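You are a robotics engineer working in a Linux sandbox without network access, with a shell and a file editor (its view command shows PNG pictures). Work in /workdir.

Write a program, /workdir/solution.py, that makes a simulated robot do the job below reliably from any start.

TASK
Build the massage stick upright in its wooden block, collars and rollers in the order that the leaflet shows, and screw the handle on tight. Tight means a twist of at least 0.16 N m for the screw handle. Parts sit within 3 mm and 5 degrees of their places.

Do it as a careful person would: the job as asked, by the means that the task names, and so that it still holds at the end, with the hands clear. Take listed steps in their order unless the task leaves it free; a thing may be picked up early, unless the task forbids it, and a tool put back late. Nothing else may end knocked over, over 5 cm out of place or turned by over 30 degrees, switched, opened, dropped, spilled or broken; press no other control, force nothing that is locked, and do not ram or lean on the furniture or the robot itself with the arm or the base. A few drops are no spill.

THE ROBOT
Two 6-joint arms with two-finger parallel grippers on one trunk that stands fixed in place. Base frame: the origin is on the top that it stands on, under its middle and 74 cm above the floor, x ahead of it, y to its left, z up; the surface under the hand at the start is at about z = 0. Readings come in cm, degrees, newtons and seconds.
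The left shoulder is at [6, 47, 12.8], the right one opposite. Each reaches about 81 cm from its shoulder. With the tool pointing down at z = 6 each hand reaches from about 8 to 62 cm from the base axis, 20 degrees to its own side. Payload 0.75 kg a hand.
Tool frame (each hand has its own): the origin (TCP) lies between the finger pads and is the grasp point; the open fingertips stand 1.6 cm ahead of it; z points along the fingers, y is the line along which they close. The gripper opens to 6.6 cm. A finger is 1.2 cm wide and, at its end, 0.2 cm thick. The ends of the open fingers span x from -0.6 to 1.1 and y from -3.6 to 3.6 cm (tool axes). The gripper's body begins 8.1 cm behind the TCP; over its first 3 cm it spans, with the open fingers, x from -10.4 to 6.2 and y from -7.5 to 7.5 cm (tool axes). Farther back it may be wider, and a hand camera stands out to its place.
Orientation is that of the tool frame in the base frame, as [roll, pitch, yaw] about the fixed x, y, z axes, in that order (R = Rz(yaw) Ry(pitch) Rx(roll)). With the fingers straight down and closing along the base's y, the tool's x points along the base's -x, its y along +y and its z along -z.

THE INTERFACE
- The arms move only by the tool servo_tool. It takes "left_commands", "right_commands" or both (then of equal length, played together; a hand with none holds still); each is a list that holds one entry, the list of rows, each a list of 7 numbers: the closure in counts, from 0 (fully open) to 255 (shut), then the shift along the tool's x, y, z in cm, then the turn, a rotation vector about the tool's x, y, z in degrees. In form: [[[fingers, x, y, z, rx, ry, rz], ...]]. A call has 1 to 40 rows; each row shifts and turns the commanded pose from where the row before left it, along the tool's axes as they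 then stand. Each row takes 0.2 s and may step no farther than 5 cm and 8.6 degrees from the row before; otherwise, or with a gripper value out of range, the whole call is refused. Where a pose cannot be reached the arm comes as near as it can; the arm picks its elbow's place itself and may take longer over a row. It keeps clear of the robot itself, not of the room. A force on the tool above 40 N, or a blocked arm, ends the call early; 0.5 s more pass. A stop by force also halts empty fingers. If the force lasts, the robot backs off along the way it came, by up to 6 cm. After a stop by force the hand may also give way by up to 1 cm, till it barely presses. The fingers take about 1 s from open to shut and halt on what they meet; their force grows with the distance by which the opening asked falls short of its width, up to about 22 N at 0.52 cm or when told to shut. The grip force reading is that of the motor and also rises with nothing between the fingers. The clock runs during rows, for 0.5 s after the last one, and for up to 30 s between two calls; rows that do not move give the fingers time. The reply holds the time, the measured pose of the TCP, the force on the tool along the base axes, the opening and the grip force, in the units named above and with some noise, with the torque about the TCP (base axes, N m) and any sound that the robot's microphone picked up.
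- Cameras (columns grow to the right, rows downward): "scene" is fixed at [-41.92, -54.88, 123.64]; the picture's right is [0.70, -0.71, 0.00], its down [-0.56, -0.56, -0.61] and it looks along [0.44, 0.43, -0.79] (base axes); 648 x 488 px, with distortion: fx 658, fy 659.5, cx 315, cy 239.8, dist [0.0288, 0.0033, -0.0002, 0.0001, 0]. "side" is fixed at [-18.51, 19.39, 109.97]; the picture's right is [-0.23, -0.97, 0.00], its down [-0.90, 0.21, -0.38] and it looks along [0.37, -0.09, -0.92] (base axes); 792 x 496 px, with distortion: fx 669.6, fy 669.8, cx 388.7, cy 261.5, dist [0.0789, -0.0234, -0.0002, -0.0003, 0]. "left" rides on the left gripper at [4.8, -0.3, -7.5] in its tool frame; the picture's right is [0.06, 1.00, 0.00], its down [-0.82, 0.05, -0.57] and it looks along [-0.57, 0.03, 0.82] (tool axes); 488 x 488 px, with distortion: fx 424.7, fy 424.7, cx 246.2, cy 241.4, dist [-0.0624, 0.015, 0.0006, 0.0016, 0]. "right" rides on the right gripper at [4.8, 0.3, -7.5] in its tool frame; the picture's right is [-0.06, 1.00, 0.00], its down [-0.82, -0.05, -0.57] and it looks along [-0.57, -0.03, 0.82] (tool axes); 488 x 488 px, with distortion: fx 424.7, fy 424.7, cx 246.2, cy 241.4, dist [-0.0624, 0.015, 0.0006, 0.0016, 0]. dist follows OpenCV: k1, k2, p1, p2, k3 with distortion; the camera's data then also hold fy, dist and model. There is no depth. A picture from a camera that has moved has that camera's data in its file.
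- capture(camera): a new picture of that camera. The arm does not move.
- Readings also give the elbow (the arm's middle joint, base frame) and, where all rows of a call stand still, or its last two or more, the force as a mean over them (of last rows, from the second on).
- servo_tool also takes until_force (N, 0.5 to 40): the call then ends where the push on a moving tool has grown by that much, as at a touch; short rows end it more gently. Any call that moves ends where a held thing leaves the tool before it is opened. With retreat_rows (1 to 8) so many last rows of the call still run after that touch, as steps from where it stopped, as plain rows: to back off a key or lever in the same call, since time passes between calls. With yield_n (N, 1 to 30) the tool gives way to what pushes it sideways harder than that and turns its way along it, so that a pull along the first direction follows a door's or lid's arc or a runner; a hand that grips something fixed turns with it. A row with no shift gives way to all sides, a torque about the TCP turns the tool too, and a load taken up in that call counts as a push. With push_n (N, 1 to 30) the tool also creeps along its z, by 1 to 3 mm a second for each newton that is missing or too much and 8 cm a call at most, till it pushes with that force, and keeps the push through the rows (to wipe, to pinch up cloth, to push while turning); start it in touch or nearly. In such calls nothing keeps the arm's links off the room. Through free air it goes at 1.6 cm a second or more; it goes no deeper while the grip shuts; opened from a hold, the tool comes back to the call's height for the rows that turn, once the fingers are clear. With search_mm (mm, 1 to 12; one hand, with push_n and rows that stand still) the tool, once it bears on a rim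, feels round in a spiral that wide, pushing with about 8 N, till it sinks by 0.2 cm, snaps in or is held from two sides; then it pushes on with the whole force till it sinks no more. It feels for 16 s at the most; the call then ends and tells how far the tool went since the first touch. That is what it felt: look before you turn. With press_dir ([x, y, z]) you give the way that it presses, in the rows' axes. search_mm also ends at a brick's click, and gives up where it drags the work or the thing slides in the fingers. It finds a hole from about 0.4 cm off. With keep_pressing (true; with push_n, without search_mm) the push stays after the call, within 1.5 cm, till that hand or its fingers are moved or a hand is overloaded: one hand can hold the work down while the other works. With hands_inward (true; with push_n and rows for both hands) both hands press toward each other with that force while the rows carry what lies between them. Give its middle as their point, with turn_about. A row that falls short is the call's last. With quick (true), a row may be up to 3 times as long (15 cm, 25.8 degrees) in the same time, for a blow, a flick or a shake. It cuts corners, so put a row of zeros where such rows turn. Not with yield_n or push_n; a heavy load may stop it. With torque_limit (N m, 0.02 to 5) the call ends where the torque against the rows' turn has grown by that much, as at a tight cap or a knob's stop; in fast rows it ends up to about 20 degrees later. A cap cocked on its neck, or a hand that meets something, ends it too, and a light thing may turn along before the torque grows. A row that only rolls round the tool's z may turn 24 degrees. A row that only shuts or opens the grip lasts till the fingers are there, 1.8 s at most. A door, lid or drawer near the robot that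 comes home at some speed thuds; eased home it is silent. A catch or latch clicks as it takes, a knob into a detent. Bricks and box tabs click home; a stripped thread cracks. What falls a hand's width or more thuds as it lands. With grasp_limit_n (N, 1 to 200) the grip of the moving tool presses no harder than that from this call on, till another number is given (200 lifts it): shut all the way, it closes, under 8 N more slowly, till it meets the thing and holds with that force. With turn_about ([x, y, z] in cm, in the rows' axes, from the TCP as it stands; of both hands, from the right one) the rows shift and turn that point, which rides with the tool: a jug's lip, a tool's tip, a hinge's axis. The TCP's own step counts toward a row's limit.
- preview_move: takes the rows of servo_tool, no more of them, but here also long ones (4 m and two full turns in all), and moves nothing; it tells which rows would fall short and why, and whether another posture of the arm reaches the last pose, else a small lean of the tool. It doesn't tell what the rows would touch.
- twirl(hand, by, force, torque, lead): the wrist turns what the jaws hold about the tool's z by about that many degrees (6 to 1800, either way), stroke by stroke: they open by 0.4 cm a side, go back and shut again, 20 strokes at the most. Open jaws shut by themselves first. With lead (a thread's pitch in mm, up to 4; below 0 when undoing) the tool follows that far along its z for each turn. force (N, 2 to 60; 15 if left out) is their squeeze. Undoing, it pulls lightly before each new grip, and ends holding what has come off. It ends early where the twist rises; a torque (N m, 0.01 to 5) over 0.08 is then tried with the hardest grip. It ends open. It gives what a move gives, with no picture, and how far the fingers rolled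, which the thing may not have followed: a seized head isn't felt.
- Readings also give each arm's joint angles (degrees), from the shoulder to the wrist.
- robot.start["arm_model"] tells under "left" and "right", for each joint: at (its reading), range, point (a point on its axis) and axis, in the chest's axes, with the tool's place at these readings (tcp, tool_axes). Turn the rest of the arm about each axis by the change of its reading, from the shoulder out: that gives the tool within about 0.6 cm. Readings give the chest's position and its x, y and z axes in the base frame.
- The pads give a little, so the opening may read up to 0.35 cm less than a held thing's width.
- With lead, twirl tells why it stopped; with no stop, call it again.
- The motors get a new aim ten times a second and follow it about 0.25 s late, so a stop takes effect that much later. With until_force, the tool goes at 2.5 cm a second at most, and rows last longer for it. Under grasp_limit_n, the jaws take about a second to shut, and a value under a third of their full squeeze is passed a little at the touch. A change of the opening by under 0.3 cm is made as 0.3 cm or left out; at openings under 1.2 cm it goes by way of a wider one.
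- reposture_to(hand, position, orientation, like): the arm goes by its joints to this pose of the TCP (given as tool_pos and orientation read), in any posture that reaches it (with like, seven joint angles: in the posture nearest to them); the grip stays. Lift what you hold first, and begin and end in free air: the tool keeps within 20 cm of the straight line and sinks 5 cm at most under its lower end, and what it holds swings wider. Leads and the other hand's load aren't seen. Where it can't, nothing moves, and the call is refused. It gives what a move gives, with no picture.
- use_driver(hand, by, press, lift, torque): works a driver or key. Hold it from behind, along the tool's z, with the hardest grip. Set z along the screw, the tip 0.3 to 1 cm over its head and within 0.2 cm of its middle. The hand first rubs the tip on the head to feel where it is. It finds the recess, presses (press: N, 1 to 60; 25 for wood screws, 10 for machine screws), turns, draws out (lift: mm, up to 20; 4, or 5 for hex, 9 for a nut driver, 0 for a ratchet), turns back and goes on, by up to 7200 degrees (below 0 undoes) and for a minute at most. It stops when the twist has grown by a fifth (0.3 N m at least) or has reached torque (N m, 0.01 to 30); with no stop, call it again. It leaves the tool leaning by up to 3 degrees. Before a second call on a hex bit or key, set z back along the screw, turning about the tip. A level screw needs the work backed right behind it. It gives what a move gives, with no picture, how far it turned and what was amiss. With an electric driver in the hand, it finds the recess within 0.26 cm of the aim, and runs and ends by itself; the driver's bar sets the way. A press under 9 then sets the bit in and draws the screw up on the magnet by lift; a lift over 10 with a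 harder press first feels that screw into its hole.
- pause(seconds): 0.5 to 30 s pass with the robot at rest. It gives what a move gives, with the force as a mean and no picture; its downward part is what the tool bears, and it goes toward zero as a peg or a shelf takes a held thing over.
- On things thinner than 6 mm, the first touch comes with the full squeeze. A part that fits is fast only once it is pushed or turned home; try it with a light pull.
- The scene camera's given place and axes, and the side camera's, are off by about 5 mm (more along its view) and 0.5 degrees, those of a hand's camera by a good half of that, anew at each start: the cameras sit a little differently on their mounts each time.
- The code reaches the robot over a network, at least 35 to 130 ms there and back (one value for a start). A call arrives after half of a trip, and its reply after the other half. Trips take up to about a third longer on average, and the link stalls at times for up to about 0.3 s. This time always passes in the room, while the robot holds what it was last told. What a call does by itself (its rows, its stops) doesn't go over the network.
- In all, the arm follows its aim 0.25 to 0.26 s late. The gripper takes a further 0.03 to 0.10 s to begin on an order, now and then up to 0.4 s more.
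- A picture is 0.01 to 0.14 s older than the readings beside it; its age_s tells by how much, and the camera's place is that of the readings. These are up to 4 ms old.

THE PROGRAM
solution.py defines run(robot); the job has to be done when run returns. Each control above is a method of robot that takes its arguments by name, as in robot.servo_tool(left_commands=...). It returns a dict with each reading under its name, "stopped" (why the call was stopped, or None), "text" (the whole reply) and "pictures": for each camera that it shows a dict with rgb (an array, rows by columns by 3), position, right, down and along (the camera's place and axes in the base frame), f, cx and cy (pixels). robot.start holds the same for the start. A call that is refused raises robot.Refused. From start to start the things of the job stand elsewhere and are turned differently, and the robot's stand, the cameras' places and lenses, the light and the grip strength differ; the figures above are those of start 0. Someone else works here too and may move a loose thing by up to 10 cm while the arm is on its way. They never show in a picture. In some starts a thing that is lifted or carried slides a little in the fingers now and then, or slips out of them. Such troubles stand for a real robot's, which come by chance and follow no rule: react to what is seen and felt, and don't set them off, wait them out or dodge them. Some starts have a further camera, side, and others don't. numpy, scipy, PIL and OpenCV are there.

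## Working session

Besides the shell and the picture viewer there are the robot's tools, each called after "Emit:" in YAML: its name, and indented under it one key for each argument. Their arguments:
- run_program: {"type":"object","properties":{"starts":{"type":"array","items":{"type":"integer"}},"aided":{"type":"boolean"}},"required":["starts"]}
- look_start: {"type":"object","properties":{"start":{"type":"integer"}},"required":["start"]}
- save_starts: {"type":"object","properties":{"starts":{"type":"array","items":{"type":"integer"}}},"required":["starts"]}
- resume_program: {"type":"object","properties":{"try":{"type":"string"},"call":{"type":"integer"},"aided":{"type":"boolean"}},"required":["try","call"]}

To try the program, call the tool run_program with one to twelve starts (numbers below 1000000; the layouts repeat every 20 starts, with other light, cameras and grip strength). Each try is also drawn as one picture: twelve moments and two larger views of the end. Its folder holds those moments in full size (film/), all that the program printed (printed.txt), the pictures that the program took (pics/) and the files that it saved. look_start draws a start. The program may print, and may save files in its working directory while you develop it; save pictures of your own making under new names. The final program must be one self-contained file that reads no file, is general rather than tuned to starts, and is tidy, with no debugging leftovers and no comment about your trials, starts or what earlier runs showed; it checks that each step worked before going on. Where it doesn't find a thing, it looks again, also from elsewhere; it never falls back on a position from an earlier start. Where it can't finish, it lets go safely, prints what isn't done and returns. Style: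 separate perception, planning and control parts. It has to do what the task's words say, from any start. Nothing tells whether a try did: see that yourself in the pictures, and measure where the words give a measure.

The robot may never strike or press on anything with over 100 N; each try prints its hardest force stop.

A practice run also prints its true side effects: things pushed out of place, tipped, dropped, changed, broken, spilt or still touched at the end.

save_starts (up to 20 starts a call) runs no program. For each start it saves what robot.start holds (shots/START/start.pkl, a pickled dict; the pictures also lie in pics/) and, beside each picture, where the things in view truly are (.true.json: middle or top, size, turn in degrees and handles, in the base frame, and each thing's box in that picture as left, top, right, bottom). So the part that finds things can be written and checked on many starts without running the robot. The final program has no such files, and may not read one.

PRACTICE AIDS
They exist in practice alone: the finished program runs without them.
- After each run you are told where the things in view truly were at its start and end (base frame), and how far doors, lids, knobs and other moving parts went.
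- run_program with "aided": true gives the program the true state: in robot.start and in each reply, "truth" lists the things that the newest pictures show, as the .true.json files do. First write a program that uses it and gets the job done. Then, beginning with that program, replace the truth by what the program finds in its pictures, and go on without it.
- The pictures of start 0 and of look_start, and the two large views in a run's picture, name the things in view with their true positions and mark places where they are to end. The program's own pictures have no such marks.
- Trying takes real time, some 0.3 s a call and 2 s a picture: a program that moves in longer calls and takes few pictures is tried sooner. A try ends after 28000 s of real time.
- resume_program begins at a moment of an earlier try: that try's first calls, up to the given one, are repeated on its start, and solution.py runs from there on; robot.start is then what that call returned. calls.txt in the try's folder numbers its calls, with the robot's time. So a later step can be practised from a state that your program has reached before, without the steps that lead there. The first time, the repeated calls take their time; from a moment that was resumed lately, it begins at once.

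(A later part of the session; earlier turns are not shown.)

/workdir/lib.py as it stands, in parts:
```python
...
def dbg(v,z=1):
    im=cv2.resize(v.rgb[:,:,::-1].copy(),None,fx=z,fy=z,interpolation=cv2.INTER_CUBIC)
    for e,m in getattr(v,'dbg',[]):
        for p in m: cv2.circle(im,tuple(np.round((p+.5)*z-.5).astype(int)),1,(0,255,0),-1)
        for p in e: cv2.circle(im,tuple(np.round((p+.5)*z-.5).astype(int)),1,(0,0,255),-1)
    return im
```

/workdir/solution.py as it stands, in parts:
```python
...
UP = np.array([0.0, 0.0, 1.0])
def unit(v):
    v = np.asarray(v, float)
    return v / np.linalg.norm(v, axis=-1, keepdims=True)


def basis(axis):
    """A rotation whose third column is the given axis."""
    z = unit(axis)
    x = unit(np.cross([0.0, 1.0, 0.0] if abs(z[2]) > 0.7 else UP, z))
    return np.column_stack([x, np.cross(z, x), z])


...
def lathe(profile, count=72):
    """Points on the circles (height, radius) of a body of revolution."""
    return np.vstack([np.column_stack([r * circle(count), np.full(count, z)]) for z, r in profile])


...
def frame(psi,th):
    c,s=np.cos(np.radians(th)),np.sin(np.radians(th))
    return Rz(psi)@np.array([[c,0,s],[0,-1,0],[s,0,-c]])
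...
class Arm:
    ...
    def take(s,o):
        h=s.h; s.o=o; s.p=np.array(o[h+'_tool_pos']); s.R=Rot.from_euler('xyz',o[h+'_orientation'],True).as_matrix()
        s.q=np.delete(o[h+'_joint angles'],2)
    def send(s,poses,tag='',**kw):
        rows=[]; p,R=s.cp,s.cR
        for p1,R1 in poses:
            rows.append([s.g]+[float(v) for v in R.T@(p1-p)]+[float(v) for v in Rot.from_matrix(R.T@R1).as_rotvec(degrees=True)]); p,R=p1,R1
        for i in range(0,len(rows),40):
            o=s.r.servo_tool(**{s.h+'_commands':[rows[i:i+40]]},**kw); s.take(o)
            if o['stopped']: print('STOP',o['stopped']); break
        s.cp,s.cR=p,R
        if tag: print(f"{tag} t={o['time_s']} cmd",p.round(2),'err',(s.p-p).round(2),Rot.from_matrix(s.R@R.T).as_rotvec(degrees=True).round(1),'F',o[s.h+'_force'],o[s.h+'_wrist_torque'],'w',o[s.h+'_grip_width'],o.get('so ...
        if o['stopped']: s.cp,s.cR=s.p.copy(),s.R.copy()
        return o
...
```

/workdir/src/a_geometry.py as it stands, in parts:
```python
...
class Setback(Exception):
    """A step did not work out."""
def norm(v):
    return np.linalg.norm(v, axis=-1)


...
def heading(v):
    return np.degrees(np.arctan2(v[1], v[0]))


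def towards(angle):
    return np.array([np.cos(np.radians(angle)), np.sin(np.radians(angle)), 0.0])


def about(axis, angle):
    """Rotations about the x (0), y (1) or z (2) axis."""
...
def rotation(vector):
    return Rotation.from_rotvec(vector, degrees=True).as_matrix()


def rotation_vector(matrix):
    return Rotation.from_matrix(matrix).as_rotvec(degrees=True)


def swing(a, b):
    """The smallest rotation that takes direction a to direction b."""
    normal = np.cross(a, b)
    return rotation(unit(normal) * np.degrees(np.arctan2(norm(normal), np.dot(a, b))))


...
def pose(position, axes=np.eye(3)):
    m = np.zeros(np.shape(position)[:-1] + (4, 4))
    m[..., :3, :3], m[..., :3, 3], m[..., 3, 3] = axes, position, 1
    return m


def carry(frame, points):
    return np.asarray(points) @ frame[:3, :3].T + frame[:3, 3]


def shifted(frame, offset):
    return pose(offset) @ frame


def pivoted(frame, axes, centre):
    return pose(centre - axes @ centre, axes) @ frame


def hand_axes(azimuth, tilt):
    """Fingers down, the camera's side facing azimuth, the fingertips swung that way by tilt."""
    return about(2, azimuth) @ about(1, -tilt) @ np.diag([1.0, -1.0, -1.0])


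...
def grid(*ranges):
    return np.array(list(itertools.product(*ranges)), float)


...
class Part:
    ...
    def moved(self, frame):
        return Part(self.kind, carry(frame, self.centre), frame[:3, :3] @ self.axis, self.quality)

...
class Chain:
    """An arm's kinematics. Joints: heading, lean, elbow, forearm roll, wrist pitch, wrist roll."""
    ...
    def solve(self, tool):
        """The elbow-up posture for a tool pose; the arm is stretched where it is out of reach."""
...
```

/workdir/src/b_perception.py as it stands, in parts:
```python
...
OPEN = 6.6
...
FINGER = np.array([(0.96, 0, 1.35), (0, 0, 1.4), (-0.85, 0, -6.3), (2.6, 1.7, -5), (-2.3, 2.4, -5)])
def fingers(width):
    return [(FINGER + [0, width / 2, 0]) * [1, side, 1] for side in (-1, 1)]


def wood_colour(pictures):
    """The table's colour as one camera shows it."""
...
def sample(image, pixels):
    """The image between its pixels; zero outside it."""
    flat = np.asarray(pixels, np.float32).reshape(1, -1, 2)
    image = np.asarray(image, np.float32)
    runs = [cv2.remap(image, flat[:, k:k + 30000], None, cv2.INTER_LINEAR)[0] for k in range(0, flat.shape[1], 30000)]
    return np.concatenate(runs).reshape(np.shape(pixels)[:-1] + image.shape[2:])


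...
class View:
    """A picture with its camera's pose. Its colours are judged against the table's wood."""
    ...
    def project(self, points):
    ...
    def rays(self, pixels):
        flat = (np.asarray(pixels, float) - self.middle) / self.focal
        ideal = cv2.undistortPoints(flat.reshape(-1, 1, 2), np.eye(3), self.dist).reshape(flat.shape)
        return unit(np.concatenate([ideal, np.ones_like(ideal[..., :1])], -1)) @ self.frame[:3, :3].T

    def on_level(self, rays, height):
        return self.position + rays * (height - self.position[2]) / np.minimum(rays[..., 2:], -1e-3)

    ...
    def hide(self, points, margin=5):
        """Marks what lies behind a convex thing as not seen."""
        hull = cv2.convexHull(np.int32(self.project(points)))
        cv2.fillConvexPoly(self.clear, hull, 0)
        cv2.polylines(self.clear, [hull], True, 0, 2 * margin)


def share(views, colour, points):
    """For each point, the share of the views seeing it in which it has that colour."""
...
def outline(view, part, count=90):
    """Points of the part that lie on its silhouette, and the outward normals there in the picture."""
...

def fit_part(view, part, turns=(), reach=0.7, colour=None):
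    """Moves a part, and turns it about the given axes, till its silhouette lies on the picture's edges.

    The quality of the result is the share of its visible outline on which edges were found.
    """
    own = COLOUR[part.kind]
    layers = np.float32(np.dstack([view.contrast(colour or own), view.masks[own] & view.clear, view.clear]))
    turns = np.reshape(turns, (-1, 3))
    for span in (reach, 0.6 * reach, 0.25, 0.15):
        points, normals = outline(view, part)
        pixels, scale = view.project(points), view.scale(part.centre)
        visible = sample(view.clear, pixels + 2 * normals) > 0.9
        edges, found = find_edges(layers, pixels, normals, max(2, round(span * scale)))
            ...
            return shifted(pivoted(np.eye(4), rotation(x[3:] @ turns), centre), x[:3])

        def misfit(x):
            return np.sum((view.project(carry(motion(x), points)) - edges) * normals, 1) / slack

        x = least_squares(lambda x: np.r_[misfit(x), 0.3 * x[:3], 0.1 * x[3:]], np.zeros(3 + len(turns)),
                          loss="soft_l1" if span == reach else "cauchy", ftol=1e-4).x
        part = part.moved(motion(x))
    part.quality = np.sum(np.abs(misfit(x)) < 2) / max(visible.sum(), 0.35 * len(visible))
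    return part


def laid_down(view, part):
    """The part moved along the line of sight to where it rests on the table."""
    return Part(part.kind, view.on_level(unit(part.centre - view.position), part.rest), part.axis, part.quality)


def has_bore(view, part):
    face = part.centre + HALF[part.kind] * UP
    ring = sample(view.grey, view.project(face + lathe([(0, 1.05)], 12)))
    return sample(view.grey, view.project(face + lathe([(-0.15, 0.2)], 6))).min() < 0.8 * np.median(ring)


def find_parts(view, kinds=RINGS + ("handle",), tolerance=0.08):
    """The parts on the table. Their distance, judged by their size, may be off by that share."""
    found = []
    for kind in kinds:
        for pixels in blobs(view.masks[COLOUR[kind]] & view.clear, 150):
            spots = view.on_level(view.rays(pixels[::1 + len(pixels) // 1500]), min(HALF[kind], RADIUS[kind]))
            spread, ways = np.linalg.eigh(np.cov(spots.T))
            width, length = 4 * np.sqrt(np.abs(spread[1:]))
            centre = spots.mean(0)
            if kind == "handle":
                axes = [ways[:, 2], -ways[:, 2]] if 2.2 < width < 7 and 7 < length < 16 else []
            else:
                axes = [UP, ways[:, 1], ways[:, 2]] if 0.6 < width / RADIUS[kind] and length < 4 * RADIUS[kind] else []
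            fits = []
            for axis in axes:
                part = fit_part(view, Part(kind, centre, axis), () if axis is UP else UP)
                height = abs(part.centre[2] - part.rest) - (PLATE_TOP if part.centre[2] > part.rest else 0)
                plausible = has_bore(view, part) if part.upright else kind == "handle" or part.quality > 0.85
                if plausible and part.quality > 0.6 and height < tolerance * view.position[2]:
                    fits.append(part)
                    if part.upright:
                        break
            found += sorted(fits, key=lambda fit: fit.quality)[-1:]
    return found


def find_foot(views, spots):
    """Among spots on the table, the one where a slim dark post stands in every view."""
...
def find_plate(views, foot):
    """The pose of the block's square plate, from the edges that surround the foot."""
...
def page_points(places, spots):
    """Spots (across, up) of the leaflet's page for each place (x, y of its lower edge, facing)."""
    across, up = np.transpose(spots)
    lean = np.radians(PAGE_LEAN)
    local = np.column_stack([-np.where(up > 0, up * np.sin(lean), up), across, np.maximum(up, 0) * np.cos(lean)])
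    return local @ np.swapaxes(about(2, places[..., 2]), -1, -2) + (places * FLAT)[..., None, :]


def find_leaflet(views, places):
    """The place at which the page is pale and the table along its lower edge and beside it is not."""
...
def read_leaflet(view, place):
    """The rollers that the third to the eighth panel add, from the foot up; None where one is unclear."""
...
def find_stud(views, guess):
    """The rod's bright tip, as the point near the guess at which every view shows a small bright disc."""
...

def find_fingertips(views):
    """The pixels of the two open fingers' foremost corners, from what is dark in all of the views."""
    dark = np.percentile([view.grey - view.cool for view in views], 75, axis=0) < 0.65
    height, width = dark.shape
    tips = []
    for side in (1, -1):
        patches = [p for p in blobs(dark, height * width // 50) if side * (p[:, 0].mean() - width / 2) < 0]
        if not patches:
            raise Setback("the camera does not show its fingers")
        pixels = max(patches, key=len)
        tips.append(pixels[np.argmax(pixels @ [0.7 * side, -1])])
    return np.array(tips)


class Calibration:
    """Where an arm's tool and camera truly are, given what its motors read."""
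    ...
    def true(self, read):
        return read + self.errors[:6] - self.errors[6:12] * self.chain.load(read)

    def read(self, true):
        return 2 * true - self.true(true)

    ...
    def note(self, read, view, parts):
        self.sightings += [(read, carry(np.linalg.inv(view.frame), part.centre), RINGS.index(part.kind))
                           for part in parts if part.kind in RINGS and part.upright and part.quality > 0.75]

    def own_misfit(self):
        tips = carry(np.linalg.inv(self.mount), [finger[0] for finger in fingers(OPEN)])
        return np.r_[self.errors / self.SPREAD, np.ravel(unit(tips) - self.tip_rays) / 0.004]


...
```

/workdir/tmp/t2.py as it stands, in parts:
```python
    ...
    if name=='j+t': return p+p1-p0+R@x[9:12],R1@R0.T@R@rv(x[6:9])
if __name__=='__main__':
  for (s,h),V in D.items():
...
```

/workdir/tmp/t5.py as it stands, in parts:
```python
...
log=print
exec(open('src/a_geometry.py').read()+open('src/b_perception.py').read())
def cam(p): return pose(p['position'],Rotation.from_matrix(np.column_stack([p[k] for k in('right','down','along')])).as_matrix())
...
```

```bash
cd /workdir && python3 - <<'E'
s=open('src/b_perception.py').read()
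s=s.replace('''def fit_part(view, part, turns=(), reach=0.7, colour=None):''','''def fit_part(view, part, turns=(), reach=0.7, colour=None, needed=0.35):''')
s=s.replace('''    The quality of the result is the share of its visible outline on which edges were found.
''','''    The quality of the result is the share of its visible outline on which edges were found; at
    least the needed share of the outline counts as visible.
''')
s=s.replace("max(visible.sum(), 0.35 * len(visible))","max(visible.sum(), needed * len(visible))\n    view.dbg.append((edges, view.project(outline(view, part)[0])))  #D")
s=s.replace("() if axis is UP else UP)","() if axis is UP else UP, needed=0.9)")
s=s.replace('''has_bore(view, part) if part.upright else kind == "handle" or part.quality > 0.85''','''has_bore(view, part) if part.upright else part.quality > (0.7 if kind == "handle" else 0.85)''')
open('src/b_perception.py','w').write(s)
E
cat > src/c_planning.py <<'E'


# ======================================================================================
# Planning
# ======================================================================================

# Balls (x, y, z, radius) in the tool frame: one finger from its inner face, and the rest of the hand.
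FINGER_BALLS = np.array([(0.5, 0.15, 0.9, 0.55), (0.3, 0.4, -0.6, 0.9), (0.1, 0.8, -2.4, 1.4), (0, 1.1, -4.6, 2.0)])
HAND_BALLS = np.array([(-8.9, 0, -11.6, 3.0), (-5.5, 0, -12.5, 2.2), (4.9, 0, -8, 1.6), (-1, 0, -12, 3.2),
                       (-0.7, 0, -16, 3.5), (0, 0, -20, 4.5)] + [(-0.5, y, -8.3, 2.2) for y in (-5.5, -2, 2, 5.5)])
PAD = np.array([0.3, 0.0, 0.6])
APPROACH = 9.0


def from_segment(points, a, b):
    along = np.clip(np.sum((points - a) * (b - a), -1) / np.maximum(norm(b - a) ** 2, 1e-9), 0, 1)
    return norm(points - a - along[..., None] * (b - a))


def capsule(a, b, radius):
    return lambda points: from_segment(points, np.asarray(a, float), np.asarray(b, float)) - radius


def outside(gaps):
    return norm(np.maximum(gaps, 0)) + np.minimum(gaps.max(-1), 0)


def drum(centre, radius, top):
    return lambda points: outside(np.stack([norm((points - centre) * FLAT) - radius, points[..., 2] - top], -1))


def box(frame, half):
    return lambda points: outside(np.abs((points - frame[:3, 3]) @ frame[:3, :3]) - half)


def distance(obstacles, points):
    return np.min([obstacle(points) for obstacle in obstacles], 0)


def backed(tool, length):
    return tool @ pose([0.0, 0.0, -length])


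class Scene:
    """What is known of the things on the table."""

    def __init__(self, shoulders):
        self.fixtures = [drum(np.zeros(3), 4.8, 6.0), capsule((0, 0, 6), (0, 0, 9), 3.6),
                         capsule((0, 0, 8), (-15, 0, 55), 2.4), capsule((-11, -5, 66), (-11, 5, 66), 8.0)]
        for shoulder in shoulders:
            self.fixtures += [drum(shoulder, 10.6, 0.8), drum(shoulder, 6.3, 9.0), drum(shoulder, 5.0, 16.0),
                              box(pose(shoulder * FLAT - [14, 0, 0]), (6.5, 5.5, 6.5))]
        self.parts, self.stack = [], []
        self.foot = self.plate = self.stud = self.leaflet = None

    @property
    def rod_axis(self):
        return unit(self.stud - self.foot.centre)

    @property
    def stack_top(self):
        return STACK_FOOT + sum(2 * HALF[kind] for kind in self.stack)

    def on_rod(self, height):
        return self.stud + (height - STUD_TOP) * self.rod_axis

    def stick(self):
        return [capsule(self.foot.centre, self.on_rod(STUD_TOP - 0.6), 1.0),
                capsule(self.foot.centre, self.on_rod(self.stack_top - 1.2), 2.3)]

    def obstacles(self, without=None):
        """Everything to keep clear of, without one part or without the "stick"."""
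        found = list(self.fixtures)
        for part in self.parts:
            if part is not without:
                reach = max(HALF[part.kind] - 1.2, 0) * part.axis
                found.append(drum(part.centre, RADIUS[part.kind], part.centre[2] + part.rest) if part.upright
                             else capsule(part.centre - reach, part.centre + reach, 2.2))
        if self.foot is not None:
            found += [box(self.plate, (PLATE_HALF, PLATE_HALF, PLATE_TOP)),
                      drum(self.foot.centre, SOCKET_RADIUS, SOCKET_TOP)] + (self.stick() if without != "stick" else [])
        if self.leaflet is not None:
            facing = about(2, self.leaflet[2])
            middle, top = page_points(self.leaflet, [(0, PAGE_HEIGHT / 2), (0, PAGE_HEIGHT)])
            found += [box(pose(middle, facing @ about(1, -PAGE_LEAN)), (0.6, PAGE_WIDTH / 2, PAGE_HEIGHT / 2)),
                      box(pose(self.leaflet * FLAT - EASEL_DEPTH / 2 * facing[:, 0], facing),
                          (EASEL_DEPTH / 2, PAGE_WIDTH / 2, 0.6)),
                      box(pose(top * FLAT - 2 * facing[:, 0], facing), (3.0, PAGE_WIDTH / 2, top[2]))]
        return found

    def take_in(self, view, seen):
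        """Drops the parts in whose place the view shows bare wood, and adds those that it shows."""
        coloured = np.any(list(view.masks.values()), 0) | (view.clear == 0)

        def gone(part):
            return sample(~coloured, view.project(part.centre + lathe([(0, 1.0)], 8))).mean() > 0.7

        self.parts = [part for part in self.parts if not gone(part)]
        for part in sorted(seen, key=lambda part: part.quality):
            level = 0.0
            if self.foot is not None:
                sight = np.linspace(view.position, part.centre, 40)
                if distance(self.stick()[1:], sight).min() < -0.5:
                    continue
                level = PLATE_TOP * (np.abs(carry(np.linalg.inv(self.plate), part.centre)[:2]).max() < PLATE_HALF)
            part = Part(part.kind, view.on_level(unit(part.centre - view.position), level + part.rest),
                        part.axis, part.quality)
            if distance(self.fixtures, part.centre + 1.5 * UP) > 0:
                self.parts = [other for other in self.parts if norm(other.centre - part.centre) > 2.8] + [part]


class Planner:
    """Chooses postures and paths for an arm. An arm has a chain, a calibration, a posture and a load."""

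    def __init__(self, scene, arms):
        self.scene, self.arms = scene, arms
        self.random = np.random.default_rng(0)

    @staticmethod
    def balls(arm, q, load):
        """The centres and radii of balls that cover the hand, its load and the arm, for each posture."""
        local = [HAND_BALLS] + [(FINGER_BALLS + [0, OPEN / 2, 0, 0]) * [1, side, 1, 1] for side in (-1, 1)]
        if load is not None:
            reach = max(HALF[load.kind] - 1.2, 0)
            local += [[np.r_[load.centre + t * load.axis, RADIUS[load.kind] + 0.3] for t in np.linspace(-reach, reach, 4)]]
        local = np.vstack(local)
        elbow, wrist, tool, _ = arm.chain.links(q)
        links = [elbow + t * (wrist - elbow) for t in (0, 0.17, 0.34, 0.5, 0.67, 0.84)]
        links += [elbow + t * (arm.chain.shoulder - elbow) for t in (0.17, 0.34, 0.5)]
        hand = local[:, :3] @ np.swapaxes(tool[:, :3, :3], 1, 2) + tool[:, None, :3, 3]
        return np.hstack([hand, np.stack(links, 1)]), np.r_[local[:, 3], 6, 4.5, 4, 3.5, 3.5, 3.5, 6, 5, 4]

    def surroundings(self, arm, without=None):
        other = self.other(arm)
        centres, radii = self.balls(other, other.posture[None], other.load)
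        return self.scene.obstacles(without) + [lambda points: (norm(points[..., None, :] - centres[0]) - radii).min(-1)]

    def other(self, arm):
        return self.arms[1 - self.arms.index(arm)]

    def clearance(self, arm, q, load=None, without=None, floor=None):
        """The least gap between the arm and anything else, for each posture."""
        centres, radii = self.balls(arm, q, load)
        gaps = distance(self.surroundings(arm, without), centres) - radii
        if floor is not None:
            gaps[:, :-3] = np.minimum(gaps, centres[..., 2] - radii - floor)[:, :-3]
        elbow, wrist = centres[:, -9], centres[:, 5]
        upper_arm = from_segment(centres[:, :-9], arm.chain.shoulder, elbow[:, None]) - radii[:-9] - 2.5
        forearm = 2 * (from_segment(centres[:, 0], elbow, wrist) - 5.8)
        return np.min([gaps.min(1), upper_arm.min(1), forearm], 0)

    def ranked(self, arm, options, load=None, without=None, least=0.4):
        """Of the options (lists of tool poses), those the arm can take up, as (merit, option), the best first."""
        fit = []
        for option in options:
            q = np.array([arm.chain.solve(tool) for tool in option])
            slack = arm.chain.slack(arm.calibration.read(q))
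            if slack > 4 and np.abs(np.diff(q, axis=0)).max(initial=0) < 100:
                gap = self.clearance(arm, q, load, without).min()
                if gap > least:
                    effort = np.abs(q[0] - arm.posture).max() / 400 + np.abs(q[:, 3]).max() / 300
                    fit.append((1.5 * np.sqrt(min(gap, 4.0)) + min(slack, 24) / 12 - effort, option))
        return sorted(fit, key=lambda entry: -entry[0])

    def path(self, arm, goal):
        """The corners of a free path in joint space, found in a roadmap whose edges are checked on demand."""
        chain, start = arm.chain, arm.posture
        floor = 0.0 if self.scene.foot is not None and self.scene.leaflet is not None else STUD_TOP
        levers = np.radians([40, 45, 35, 15, 18, 6])
        ends = np.array([start, goal])
        end_gaps = self.clearance(arm, ends, arm.load, floor=floor) - 0.3

        def free(q):
            wanted = np.minimum(3.0, (end_gaps + 0.15 * norm((q[:, None] - ends) * levers)).min(1))
            ahead = chain.tool(q)[:, 0, 3]
            return (self.clearance(arm, q, arm.load, floor=floor) > wanted) & (ahead < 52) & (ahead > -14)

        lifted = [chain.solve(shifted(chain.tool(q), rise * UP)) for q in ends for rise in (4, 9, 16, 26)]
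        tucked = [np.r_[q[0], -25, 100, q[3:]] for q in ends]
        between = start + self.random.random((200, 1)) * (goal - start)
        nodes = np.vstack([lifted, tucked, between + self.random.normal(size=(200, 6)) * [22, 22, 25, 15, 18, 25]])
        nodes = np.vstack([ends, nodes[free(nodes) & [chain.slack(q) > 8 for q in nodes]]])
        cost = norm((nodes[:, None] - nodes) * levers) + 3.0
        while True:
            before = dijkstra(cost, indices=0, return_predecessors=True)[1]
            if before[1] < 0:
                raise Setback("there is no free way for the arm")
            route = [1]
            while route[0]:
                route.insert(0, before[route[0]])
            for a, b in zip(route, route[1:]):
                if not free(np.linspace(nodes[a], nodes[b], int(cost[a, b] / 1.5))).all():
                    cost[a, b] = cost[b, a] = 0
                    break
            else:
                return nodes[route]

    def lookouts(self, arm, points, ranges, dips, azimuths=range(0, 360, 15)):
        """Tool poses from which the hand's camera has the points in plain sight, the best first."""
        target, obstacles, options = np.mean(points, 0), self.surroundings(arm), []
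        for length, dip, azimuth in grid(ranges, dips, azimuths):
            axes = about(2, azimuth - 90) @ about(0, -90 - dip)
            eye = target - length * axes[:, 2]
            sights = np.linspace(eye + 0 * np.asarray(points), points + 5 * unit(eye - points), 14)
            if distance(obstacles, sights).min() > 0.5:
                cameras = [pose(eye, axes @ about(2, roll)) for roll in (0, 180)]
                options += [[camera @ np.linalg.inv(arm.calibration.mount)] for camera in cameras]
        return [option[0] for _, option in self.ranked(arm, options, arm.load, least=3.0)]

    def grasps(self, arm, part, for_mounting=True):
        """Ways to take a part, as (merit, pose). For mounting, the camera gets to look down its axis."""
        if part.upright:
            angles = grid(range(0, 360, 10), (36, 26) if for_mounting else (30, 0, -30))
        else:
            sides = (0,) if for_mounting and part.kind == "handle" else (0, 180)
            angles = [(heading(part.axis) + side + skew, tilt) for side in sides for skew in (0, -9, 9)
                      for tilt in ((-30,) if for_mounting else (-30, -15, 0, 15, 30))]
        options = []
        for azimuth, tilt in angles:
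            axes = hand_axes(azimuth, tilt)
            tool = pose(part.centre - (part.kind == "handle") * part.axis - axes @ PAD, axes)
            low = carry(tool, FINGER[:2])[:, 2].min() - (part.centre[2] - part.rest)
            tool = backed(tool, max(0.3 - low, 0) / -axes[2, 2])
            options.append([backed(tool, APPROACH), backed(tool, 3.0), shifted(tool, 5 * UP), tool])
        found = [(merit - (0 if part.upright else 8 * abs(option[-1][:3, 1] @ part.axis)), option[-1])
                 for merit, option in self.ranked(arm, options, without=part)]
        return sorted(found, key=lambda entry: -entry[0])

    def over_rod(self, load, azimuth, height):
        """The tool pose that holds the load in line with the rod, its mouth at that height."""
        ahead = unit(UP - load.axis[2] * load.axis)
        axes = swing(UP, self.scene.rod_axis) @ about(2, azimuth) @ [ahead, np.cross(load.axis, ahead), load.axis]
        return pose(self.scene.on_rod(height) - axes @ load.mouth, axes)

    def beside_rod(self, arm, load, azimuth):
        """Two tool poses from which the camera sees the rod's tip past the load."""
        tool = self.over_rod(load, azimuth, STUD_TOP + 2.5)
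        camera = tool @ arm.calibration.mount
        aims = [(x, -0.42, 1) for x in (-0.19, 0.19)] if load.axis[2] < -0.68 else [(x, 0.41, 1) for x in (-0.07, 0.07)]
        offset = self.scene.stud - camera[:3, 3]
        return [shifted(tool, offset - ray * offset[2] / ray[2]) for ray in np.array(aims) @ camera[:3, :3].T]

    def mountings(self, arm, load):
        """Azimuths from which the load can go on the rod, as (merit, azimuth); the handle needs room to turn."""
        options = []
        for azimuth in range(0, 360, 10):
            turns = (0, 25, 50) if load.kind == "handle" else (0,)
            options.append(self.beside_rod(arm, load, azimuth) + [self.over_rod(load, azimuth, STUD_TOP + 2)]
                           + [self.over_rod(load, azimuth - turn, STUD_TOP - 2) for turn in turns])
        return [(merit, heading(option[2][:3, 2])) for merit, option in self.ranked(arm, options, load, "stick", 1.5)]

    def fetchings(self, kind):
        """The ways to bring a part of that kind straight to the rod, as (merit, arm, part, grasp)."""
        found = []
        for arm, part in itertools.product(self.arms, [part for part in self.scene.parts if part.kind == kind]):
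            best = {}
            for merit, grasp in self.grasps(arm, part):
                tilt = round(grasp[2, 2], 2)
                if tilt not in best:
                    best[tilt] = self.mountings(arm, as_load(part, grasp))[:1]
                found += [(merit + 0.5 * ease, arm, part, grasp) for ease, _ in best[tilt]]
        return sorted(found, key=lambda entry: -entry[0])

    def set_downs(self, arm, load, level):
        """Tool poses that lay the load where it is easy to fetch, given one that lays it on the table."""
        spots = grid(np.arange(8, 38, 3), np.arange(-30, 31, 3), [0])
        room = np.minimum(distance(self.scene.obstacles(), spots), 9) - 0.04 * norm(spots - [24, 0, 0])
        lying, known = load.moved(level), self.scene.parts
        for spot in spots[np.argsort(-room)[:40:2]]:
            start = shifted(level, spot + lying.rest * UP - lying.centre)
            tools = [pivoted(start, about(2, turn), spot) for turn in range(0, 360, 30)]
            for _, (_, tool) in self.ranked(arm, [[shifted(tool, 6 * UP), tool] for tool in tools], load, least=1.5):
                self.scene.parts = [load.moved(tool)]
                easy = any(way[0] > 6 for way in self.fetchings(load.kind))
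                self.scene.parts = known
                if easy:
                    yield tool

    def stroke(self, arm, load, azimuth):
        """The widest range of azimuths round the given one through which the hand can turn the handle."""
        def end(step):
            reached = azimuth
            while abs(reached - azimuth) < 100 and self.ranked(
                    arm, [[self.over_rod(load, a, STUD_TOP - 1) for a in (reached, reached + 2 * step)]],
                    without="stick", least=2.0):
                reached += step
            return reached

        first, last = end(4), end(-4)
        spare = max(first - last - 100, 0) / 2
        return first - spare, last + spare

    def holds(self, arm):
        """Ways to hold the rod's own handle from the side, each as a pose before it and the pose at it."""
        options = []
        for azimuth, tilt in grid(range(0, 360, 10), (-75, -62)):
            tool = backed(pose(self.scene.foot.centre - 0.4 * UP, hand_axes(azimuth, tilt)), 0.2)
            options.append([backed(tool, 7.0), tool])
        return [option for _, option in self.ranked(arm, options, without="stick", least=0.3)]


def as_load(part, tool):
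    """The part in the tool's frame; a ring's axis is taken to point to the camera's side."""
    load = part.moved(np.linalg.inv(tool))
    if load.kind != "handle" and load.axis @ [1, 0, -1] < 0:
        load.axis = -load.axis
    return load
E
cat > src/d_control.py <<'E'


# ======================================================================================
# Control
# ======================================================================================

SHUT = 255


def camera_pose(picture):
    axes = np.column_stack([picture[name] for name in ("right", "down", "along")])
    return pose(picture["position"], Rotation.from_matrix(axes).as_matrix())


class Arm:
    """One arm, moved by where its tool truly is. Every move is told as a step from the measured pose."""

    def __init__(self, robot, side):
        self.robot, self.side, self.reply = robot, side, robot.start
        self.chain = Chain(robot.start["arm_model"][side], robot.start["chest position"])
        self.calibration = Calibration(self.chain, np.linalg.inv(self.measured) @ camera_pose(self.picture()))
        self.closure, self.load, self.wood = 0, None, None

    def reading(self, name):
        return np.array(self.reply[f"{self.side}_{name}"], float)

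    @property
    def measured(self):
        return pose(self.reading("tool_pos"), Rotation.from_euler("xyz", self.reading("orientation"), True).as_matrix())

    @property
    def posture(self):
        return self.calibration.true(self.chain.solve(self.measured))

    @property
    def tool(self):
        return self.chain.tool(self.posture)

    def picture(self):
        return self.robot.capture(camera=self.side)["pictures"][self.side]

    def read_at(self, picture):
        return self.chain.solve(camera_pose(picture) @ np.linalg.inv(self.calibration.nominal))

    def view(self, picture):
        view = View(picture, self.calibration.camera(self.read_at(picture)), self.wood)
        view.tool = view.frame @ np.linalg.inv(self.calibration.mount)
        for finger in fingers(self.reading("grip_width") + 0.1 * (self.closure == SHUT)):
            view.hide(carry(view.tool, finger))
        seen_view(view)  #D
        return view

    def play(self, postures, **options):
        """Runs through the postures, one a row. Gives why the arm was stopped, or None."""
        tools = [self.measured] + list(self.chain.tool(self.calibration.read(np.array(postures))))
        steps = [np.linalg.inv(a) @ b for a, b in zip(tools, tools[1:])]
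        rows = [[self.closure] + np.r_[step[:3, 3], rotation_vector(step[:3, :3])].round(3).tolist() for step in steps]
        for first in range(0, len(rows), 40):
            try:
                self.reply = self.robot.servo_tool(**{f"{self.side}_commands": [rows[first:first + 40]]}, **options)
            except self.robot.Refused as refusal:
                raise Setback(f"a move was refused: {refusal}") from refusal
            if self.reply["stopped"]:
                return self.reply["stopped"]
        return None

    def rows(self, posture_at, step, turn):
        """Postures along a way from 0 to 1, so close that no row shifts or turns the tool too far."""
        count = 1
        while True:
            postures = np.array([posture_at(t) for t in np.linspace(0, 1, count + 1)])
            tools = self.chain.tool(postures)
            turns = norm(rotation_vector(np.swapaxes(tools[:-1, :3, :3], 1, 2) @ tools[1:, :3, :3]))
            excess = max(norm(np.diff(tools[:, :3, 3], axis=0)).max() / step, turns.max() / turn)
            if excess <= 1:
                return list(postures[1:])
            count = int(count * excess) + 1

    def sweep(self, corners):
        """Runs through the corners of a path in joint space."""
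        postures = [q for a, b in zip(corners, corners[1:]) for q in self.rows(lambda t: a + t * (b - a), 3.0, 7.5)]
        self.expect_free(self.play(postures))

    def line(self, goal, step=2.0):
        start = self.tool
        shift, turn = goal[:3, 3] - start[:3, 3], rotation_vector(goal[:3, :3] @ start[:3, :3].T)
        self.expect_free(self.play(self.rows(
            lambda t: self.chain.solve(pose(start[:3, 3] + t * shift, rotation(t * turn) @ start[:3, :3])), step, 6.0)))

    def arc(self, centre, axis, angle, pace, **options):
        start = self.tool
        return self.play(self.rows(lambda t: self.chain.solve(pivoted(start, rotation(t * angle * axis), centre)),
                                   2.0, pace), **options)

    def expect_free(self, stopped):
        if stopped:
            raise Setback(f"the {self.side} arm was stopped: {stopped}")

    def miss(self, goal):
        return goal[:3, 3] - self.tool[:3, 3]

    def settle(self, goal, tolerance, tries=4):
        """Goes to the pose and steps on by what is missing, as the joints' friction holds the arm back."""
        for _ in range(tries):
            if norm(self.miss(goal)) < tolerance and norm(rotation_vector(goal[:3, :3].T @ self.tool[:3, :3])) < 2:
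                break
            self.line(goal)
            log('      settle', self.miss(goal), self.chain.solve(goal) - self.posture)  #D

    def creep(self, goal, way, step, patience=1.3):
        """Closes in on the pose in short steps along a line. Gives how far short of it the arm was held up."""
        lag = 0.0
        while (left := self.miss(goal) @ way) > 0.08 and lag < patience:
            stride = min(step, left + 0.04)
            self.line(shifted(goal, (stride - left) * way), 0.3)
            lag = max(lag + stride - (left - self.miss(goal) @ way), 0)
            log('      creep', self.miss(goal) - (self.miss(goal) @ way) * way, round(self.miss(goal) @ way, 2), 'lag', round(lag, 2), self.reading('force'), self.chain.solve(goal) - self.posture)  #D
        return left

    def grip(self, closure, **options):
        self.closure = closure
        self.play([self.posture] * 3, **options)
        return self.reading("grip_width")

    def grips(self, kind):
        return self.closure == SHUT and -0.7 < self.reading("grip_width") - 2 * RADIUS[kind] < 0.25
E
cat > src/e_task.py <<'E'


# ======================================================================================
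# The job
# ======================================================================================

# Where the right hand looks over the table from, as x, y, azimuth and tilt; the left mirrors it.
SURVEY = [(18, -26, -10, 55), (18, -14, 20, 60), (14, -12, 60, 25), (26, -30, 40, 30),
          (28, -30, 170, 15), (26, -10, 110, 30), (9, -10, 125, 30), (9, -26, 150, 30)]
SURVEY_HEIGHT = 36.0


class Job:
    def __init__(self, robot):
        self.arms = [Arm(robot, side) for side in ("left", "right")]
        self.scene = Scene([arm.chain.shoulder for arm in self.arms])
        self.planner = Planner(self.scene, self.arms)
        self.order, self.tight = None, False
        self.failed_grasps = []

    # ---------------------------------------------------------------- getting about

    def travel(self, arm, goal):
        for _ in range(2):
            arm.sweep(self.planner.path(arm, arm.chain.solve(goal)))
            log('    travel', arm.side, goal[:3, 3], arm.chain.solve(goal).round(), 'miss', arm.miss(goal))  #D
            if norm(arm.miss(goal)) < 3.0:
                return
        raise Setback(f"the {arm.side} arm did not get where it was sent")

    def park(self, arm):
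        posture = np.array([-30 * np.sign(arm.chain.shoulder[1]), -22, 85, 0, 100, 0.0])
        if np.abs(arm.posture - posture).max() > 8:
            self.travel(arm, arm.chain.tool(posture))

    # ---------------------------------------------------------------- looking

    def look(self, arm):
        view = arm.view(arm.picture())
        self.scene.take_in(view, find_parts(view))
        return view

    def tour(self, shift=0.0):
        """Pictures of the whole table, taken from above everything that stands on it."""
        pictures = []
        for arm in self.arms:
            self.park(self.planner.other(arm))
            side = -np.sign(arm.chain.shoulder[1])
            for x, y, azimuth, tilt in SURVEY:
                self.travel(arm, pose([x + shift, side * y, SURVEY_HEIGHT], hand_axes(side * azimuth, tilt)))
                pictures.append((arm, arm.picture()))
        return pictures

    def calibrate(self, pictures):
        for arm in self.arms:
            own = [picture for taker, picture in pictures if taker is arm]
            arm.wood = wood_colour(own)
            views = [arm.view(picture) for picture in own]
            arm.calibration.set_tips(views[0].rays(find_fingertips(views)) @ views[0].frame[:3, :3])
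            for picture in own:
                view = arm.view(picture)
                arm.calibration.note(arm.read_at(picture), view, find_parts(view, RINGS, 0.15))
        calibrate([arm.calibration for arm in self.arms], (0, 4, 2.5, 1.2))

    def map_out(self, pictures):
        scene, views = self.scene, [arm.view(picture) for arm, picture in pictures]
        spots = grid(np.arange(-5, 50, 0.8), np.arange(-45, 45, 0.8), [0])
        foot = find_foot(views, spots[distance(scene.fixtures, spots) > 3])
        leaflet = find_leaflet(views, grid(range(10, 60, 3), range(-51, 52, 3), range(120, 241, 10)))
        if foot is None or leaflet is None:
            raise Setback("the block or the leaflet is not in sight")
        scene.foot, scene.plate, scene.leaflet = foot, find_plate(views, foot), leaflet
        scene.stud, scene.parts = foot.centre * FLAT + STUD_TOP * UP, []
        for view in views:
            scene.take_in(view, find_parts(view))
        check_scene(scene)  #D

    def survey(self, attempt):
        pictures = self.tour(2.0 * attempt)
        self.calibrate(pictures)
        self.map_out(pictures)

    def read_order(self, attempt):
        place = self.scene.leaflet
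        panels = page_points(place, grid([-15, -5, 5, 15], [14, 23]))
        arms = sorted(self.arms, key=lambda arm: norm(arm.chain.shoulder - panels.mean(0)))
        arm = arms[attempt % 2]
        self.park(self.planner.other(arm))
        lookouts = self.planner.lookouts(arm, panels, (42, 46), (30, 45, 60), place[2] + np.arange(140, 221, 10))
        for tool in lookouts[attempt // 2::3][:2]:
            self.travel(arm, tool)
            rollers = read_leaflet(self.look(arm), place)
            if rollers:
                self.order = ["collar"] + rollers + ["collar"]
                return
        raise Setback("the leaflet could not be read")

    def watch(self, arm):
        """Looks at the stick from the side, and notes where its foot now stands."""
        scene = self.scene
        away = heading(scene.foot.centre - arm.chain.shoulder)
        points = [scene.on_rod(height) for height in (7, 14, 21, 28)]
        for tool in self.planner.lookouts(arm, points, (34,), (30,), away + np.arange(-60, 61, 10))[:6:2]:
            self.travel(arm, tool)
            view = self.look(arm)
            fit = fit_part(view, scene.foot, reach=1.2)
            log('    watch', fit)  #D
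            if fit.quality > 0.45:
                shift = view.on_level(unit(fit.centre - view.position), scene.foot.centre[2]) - scene.foot.centre
                scene.foot, scene.plate = scene.foot.moved(pose(shift)), shifted(scene.plate, shift)
                yield view

    # ---------------------------------------------------------------- taking a part

    def pick(self, arm, part, grasp):
        self.failed_grasps.append(grasp)
        self.travel(arm, backed(grasp, APPROACH))
        for standoff in (APPROACH, 3.0):
            arm.settle(backed(grasp, standoff), 0.15 * standoff)
            view = self.look(arm)
            fit = fit_part(view, part, () if part.upright else UP)
            centre = view.on_level(unit(fit.centre - view.position), part.centre[2])
            log('    pick', fit, centre - part.centre)  #D
            if fit.quality < 0.6 or norm(centre - part.centre) > 1.2 or norm(fit.centre - centre) > 1.5:
                self.scene.parts = [other for other in self.scene.parts if other is not part]
                raise Setback(f"the {part.kind} is no longer where it was")
            grasp = shifted(pivoted(grasp, swing(part.axis, fit.axis), part.centre), centre - part.centre)
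            part = Part(part.kind, centre, fit.axis)
        arm.creep(grasp, grasp[:3, 2], 0.7)
        arm.grip(SHUT)
        log('    grip', arm.reading('grip_width'))  #D
        if not arm.grips(part.kind):
            arm.grip(0)
            arm.line(backed(arm.tool, APPROACH))
            self.look(arm)
            raise Setback(f"the fingers missed the {part.kind}")
        self.failed_grasps.pop()
        self.scene.parts = [other for other in self.scene.parts if norm(other.centre - part.centre) > 2.0]
        arm.load = as_load(part, arm.tool)
        arm.load.centre[1], arm.load.axis = 0.0, unit(arm.load.axis * [1, 0, 1])
        arm.line(shifted(arm.tool, 6 * UP))

    def put_down(self, arm, level):
        tool = next(self.planner.set_downs(arm, arm.load, level), None)
        if tool is None:
            raise Setback(f"there is no room to put the {arm.load.kind} down")
        self.travel(arm, shifted(tool, 6 * UP))
        arm.settle(shifted(tool, 2.5 * UP), 0.5)
        arm.creep(tool, -UP, 0.5)
        part = arm.load.moved(tool)
        self.scene.parts.append(Part(part.kind, part.centre, UP if part.upright else unit(part.axis * FLAT)))
        self.release(arm)
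        self.look(arm)

    @staticmethod
    def release(arm):
        arm.grip(0)
        arm.load = None
        arm.line(backed(arm.tool, APPROACH))

    def untried(self, grasp):
        return all(np.abs((grasp - other) * [5, 5, 5, 1]).max() > 1.2 for other in self.failed_grasps)

    def fetch(self, kind):
        """Gets a part of that kind into a hand that can mount it. One that lies badly is laid better first."""
        if not any(part.kind == kind for part in self.scene.parts):
            self.map_out(self.tour(self.planner.random.uniform(-2, 4)))
        for _ in range(2):
            for _, arm, part, grasp in self.planner.fetchings(kind):
                if self.untried(grasp):
                    log('  fetch', arm.side, part, _)  #D
                    self.pick(arm, part, grasp)
                    return arm
            for arm in self.arms:
                self.park(arm)
        ways = [(merit, arm, part, grasp) for arm in self.arms for part in self.scene.parts if part.kind == kind
                for merit, grasp in self.planner.grasps(arm, part, for_mounting=False) if self.untried(grasp)]
        if not ways:
            self.failed_grasps = []
            raise Setback(f"no {kind} is in sight and in reach")
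        _, arm, part, grasp = max(ways, key=lambda way: way[0])
        self.pick(arm, part, grasp)
        self.put_down(arm, grasp)
        raise Setback(f"the {kind} had to be laid elsewhere")

    # ---------------------------------------------------------------- onto the rod

    @staticmethod
    def check_load(arm, view):
        """Measures where the load sits in the fingers."""
        load = arm.load.moved(view.tool)
        fit = fit_part(view, load, basis(load.axis).T[:2] if load.kind == "handle" else ())
        log('    load', fit.moved(np.linalg.inv(view.tool)), 'was', arm.load.centre, truth_error(fit))  #D
        if fit.quality < 0.5 or not arm.grips(load.kind):
            raise Setback(f"the {load.kind} does not sit well in the fingers")
        arm.load = fit.moved(np.linalg.inv(view.tool))

    def line_up(self, arm, attempt):
        """Finds the rod's tip from two sides and brings the load over it. Gives the hand's azimuth."""
        scene, planner = self.scene, self.planner
        mountings = planner.mountings(arm, arm.load)
        if not mountings:
            raise Setback("the rod is out of reach")
        azimuth = mountings[2 * attempt % len(mountings)][1]
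        views = []
        for tool in planner.beside_rod(arm, arm.load, azimuth):
            if not views:
                self.travel(arm, shifted(tool, UP))
            arm.settle(tool, 0.4)
            views.append(arm.view(arm.picture()))
            self.check_load(arm, views[-1])
        if arm.load.kind == "handle":
            stud = find_stud_by_collar(views, scene.stud, scene.stack_top)
        else:
            stud = find_stud(views, scene.stud * FLAT + STUD_TOP * UP)
        if stud is None:
            raise Setback("the rod's tip is not in sight")
        scene.stud = stud
        arm.settle(planner.over_rod(arm.load, azimuth, STUD_TOP + 1.8), 0.3)
        arm.creep(planner.over_rod(arm.load, azimuth, STUD_TOP + 0.5), -scene.rod_axis, 0.35)
        arm.settle(planner.over_rod(arm.load, azimuth, STUD_TOP + 0.4), 0.1 if arm.load.kind == "handle" else 0.18, 8)
        return azimuth

    def thread(self, kind, attempt):
        """Puts a ring on the rod and checks that it came to lie on the stack."""
        scene = self.scene
        arm = next((arm for arm in self.arms if arm.load), None) or self.fetch(kind)
        azimuth = self.line_up(arm, attempt)
        height = max(scene.stack_top + 0.5, STUD_TOP - 4)
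        short = arm.creep(self.planner.over_rod(arm.load, azimuth, height), -scene.rod_axis, 0.5)
        if height + short > STUD_TOP - 0.9:
            arm.settle(shifted(arm.tool, 3 * UP), 0.5)
            raise Setback(f"the {kind} did not go onto the rod")
        self.release(arm)
        place = Part(kind, scene.on_rod(scene.stack_top + HALF[kind]), scene.rod_axis)
        for view in self.watch(arm):
            if lies_on_stack(view, place):
                scene.stack.append(kind)
                return
        raise Setback(f"the {kind} is not in its place")

    def seat_handle(self, attempt):
        scene = self.scene
        arm = next((arm for arm in self.arms if arm.load), None) or self.fetch("handle")
        azimuth = self.line_up(arm, attempt)
        log('   over', truth_of('handle'), truth_of('rod'))  #D
        short = arm.creep(self.planner.over_rod(arm.load, azimuth, STUD_TOP - 1.2), -scene.rod_axis, 0.25, 0.7)
        self.check_load(arm, arm.view(arm.picture()))
        log('   seated?', short, truth_of('handle'), truth_of('rod'))  #D

    # ---------------------------------------------------------------- the whole

    def recover(self):
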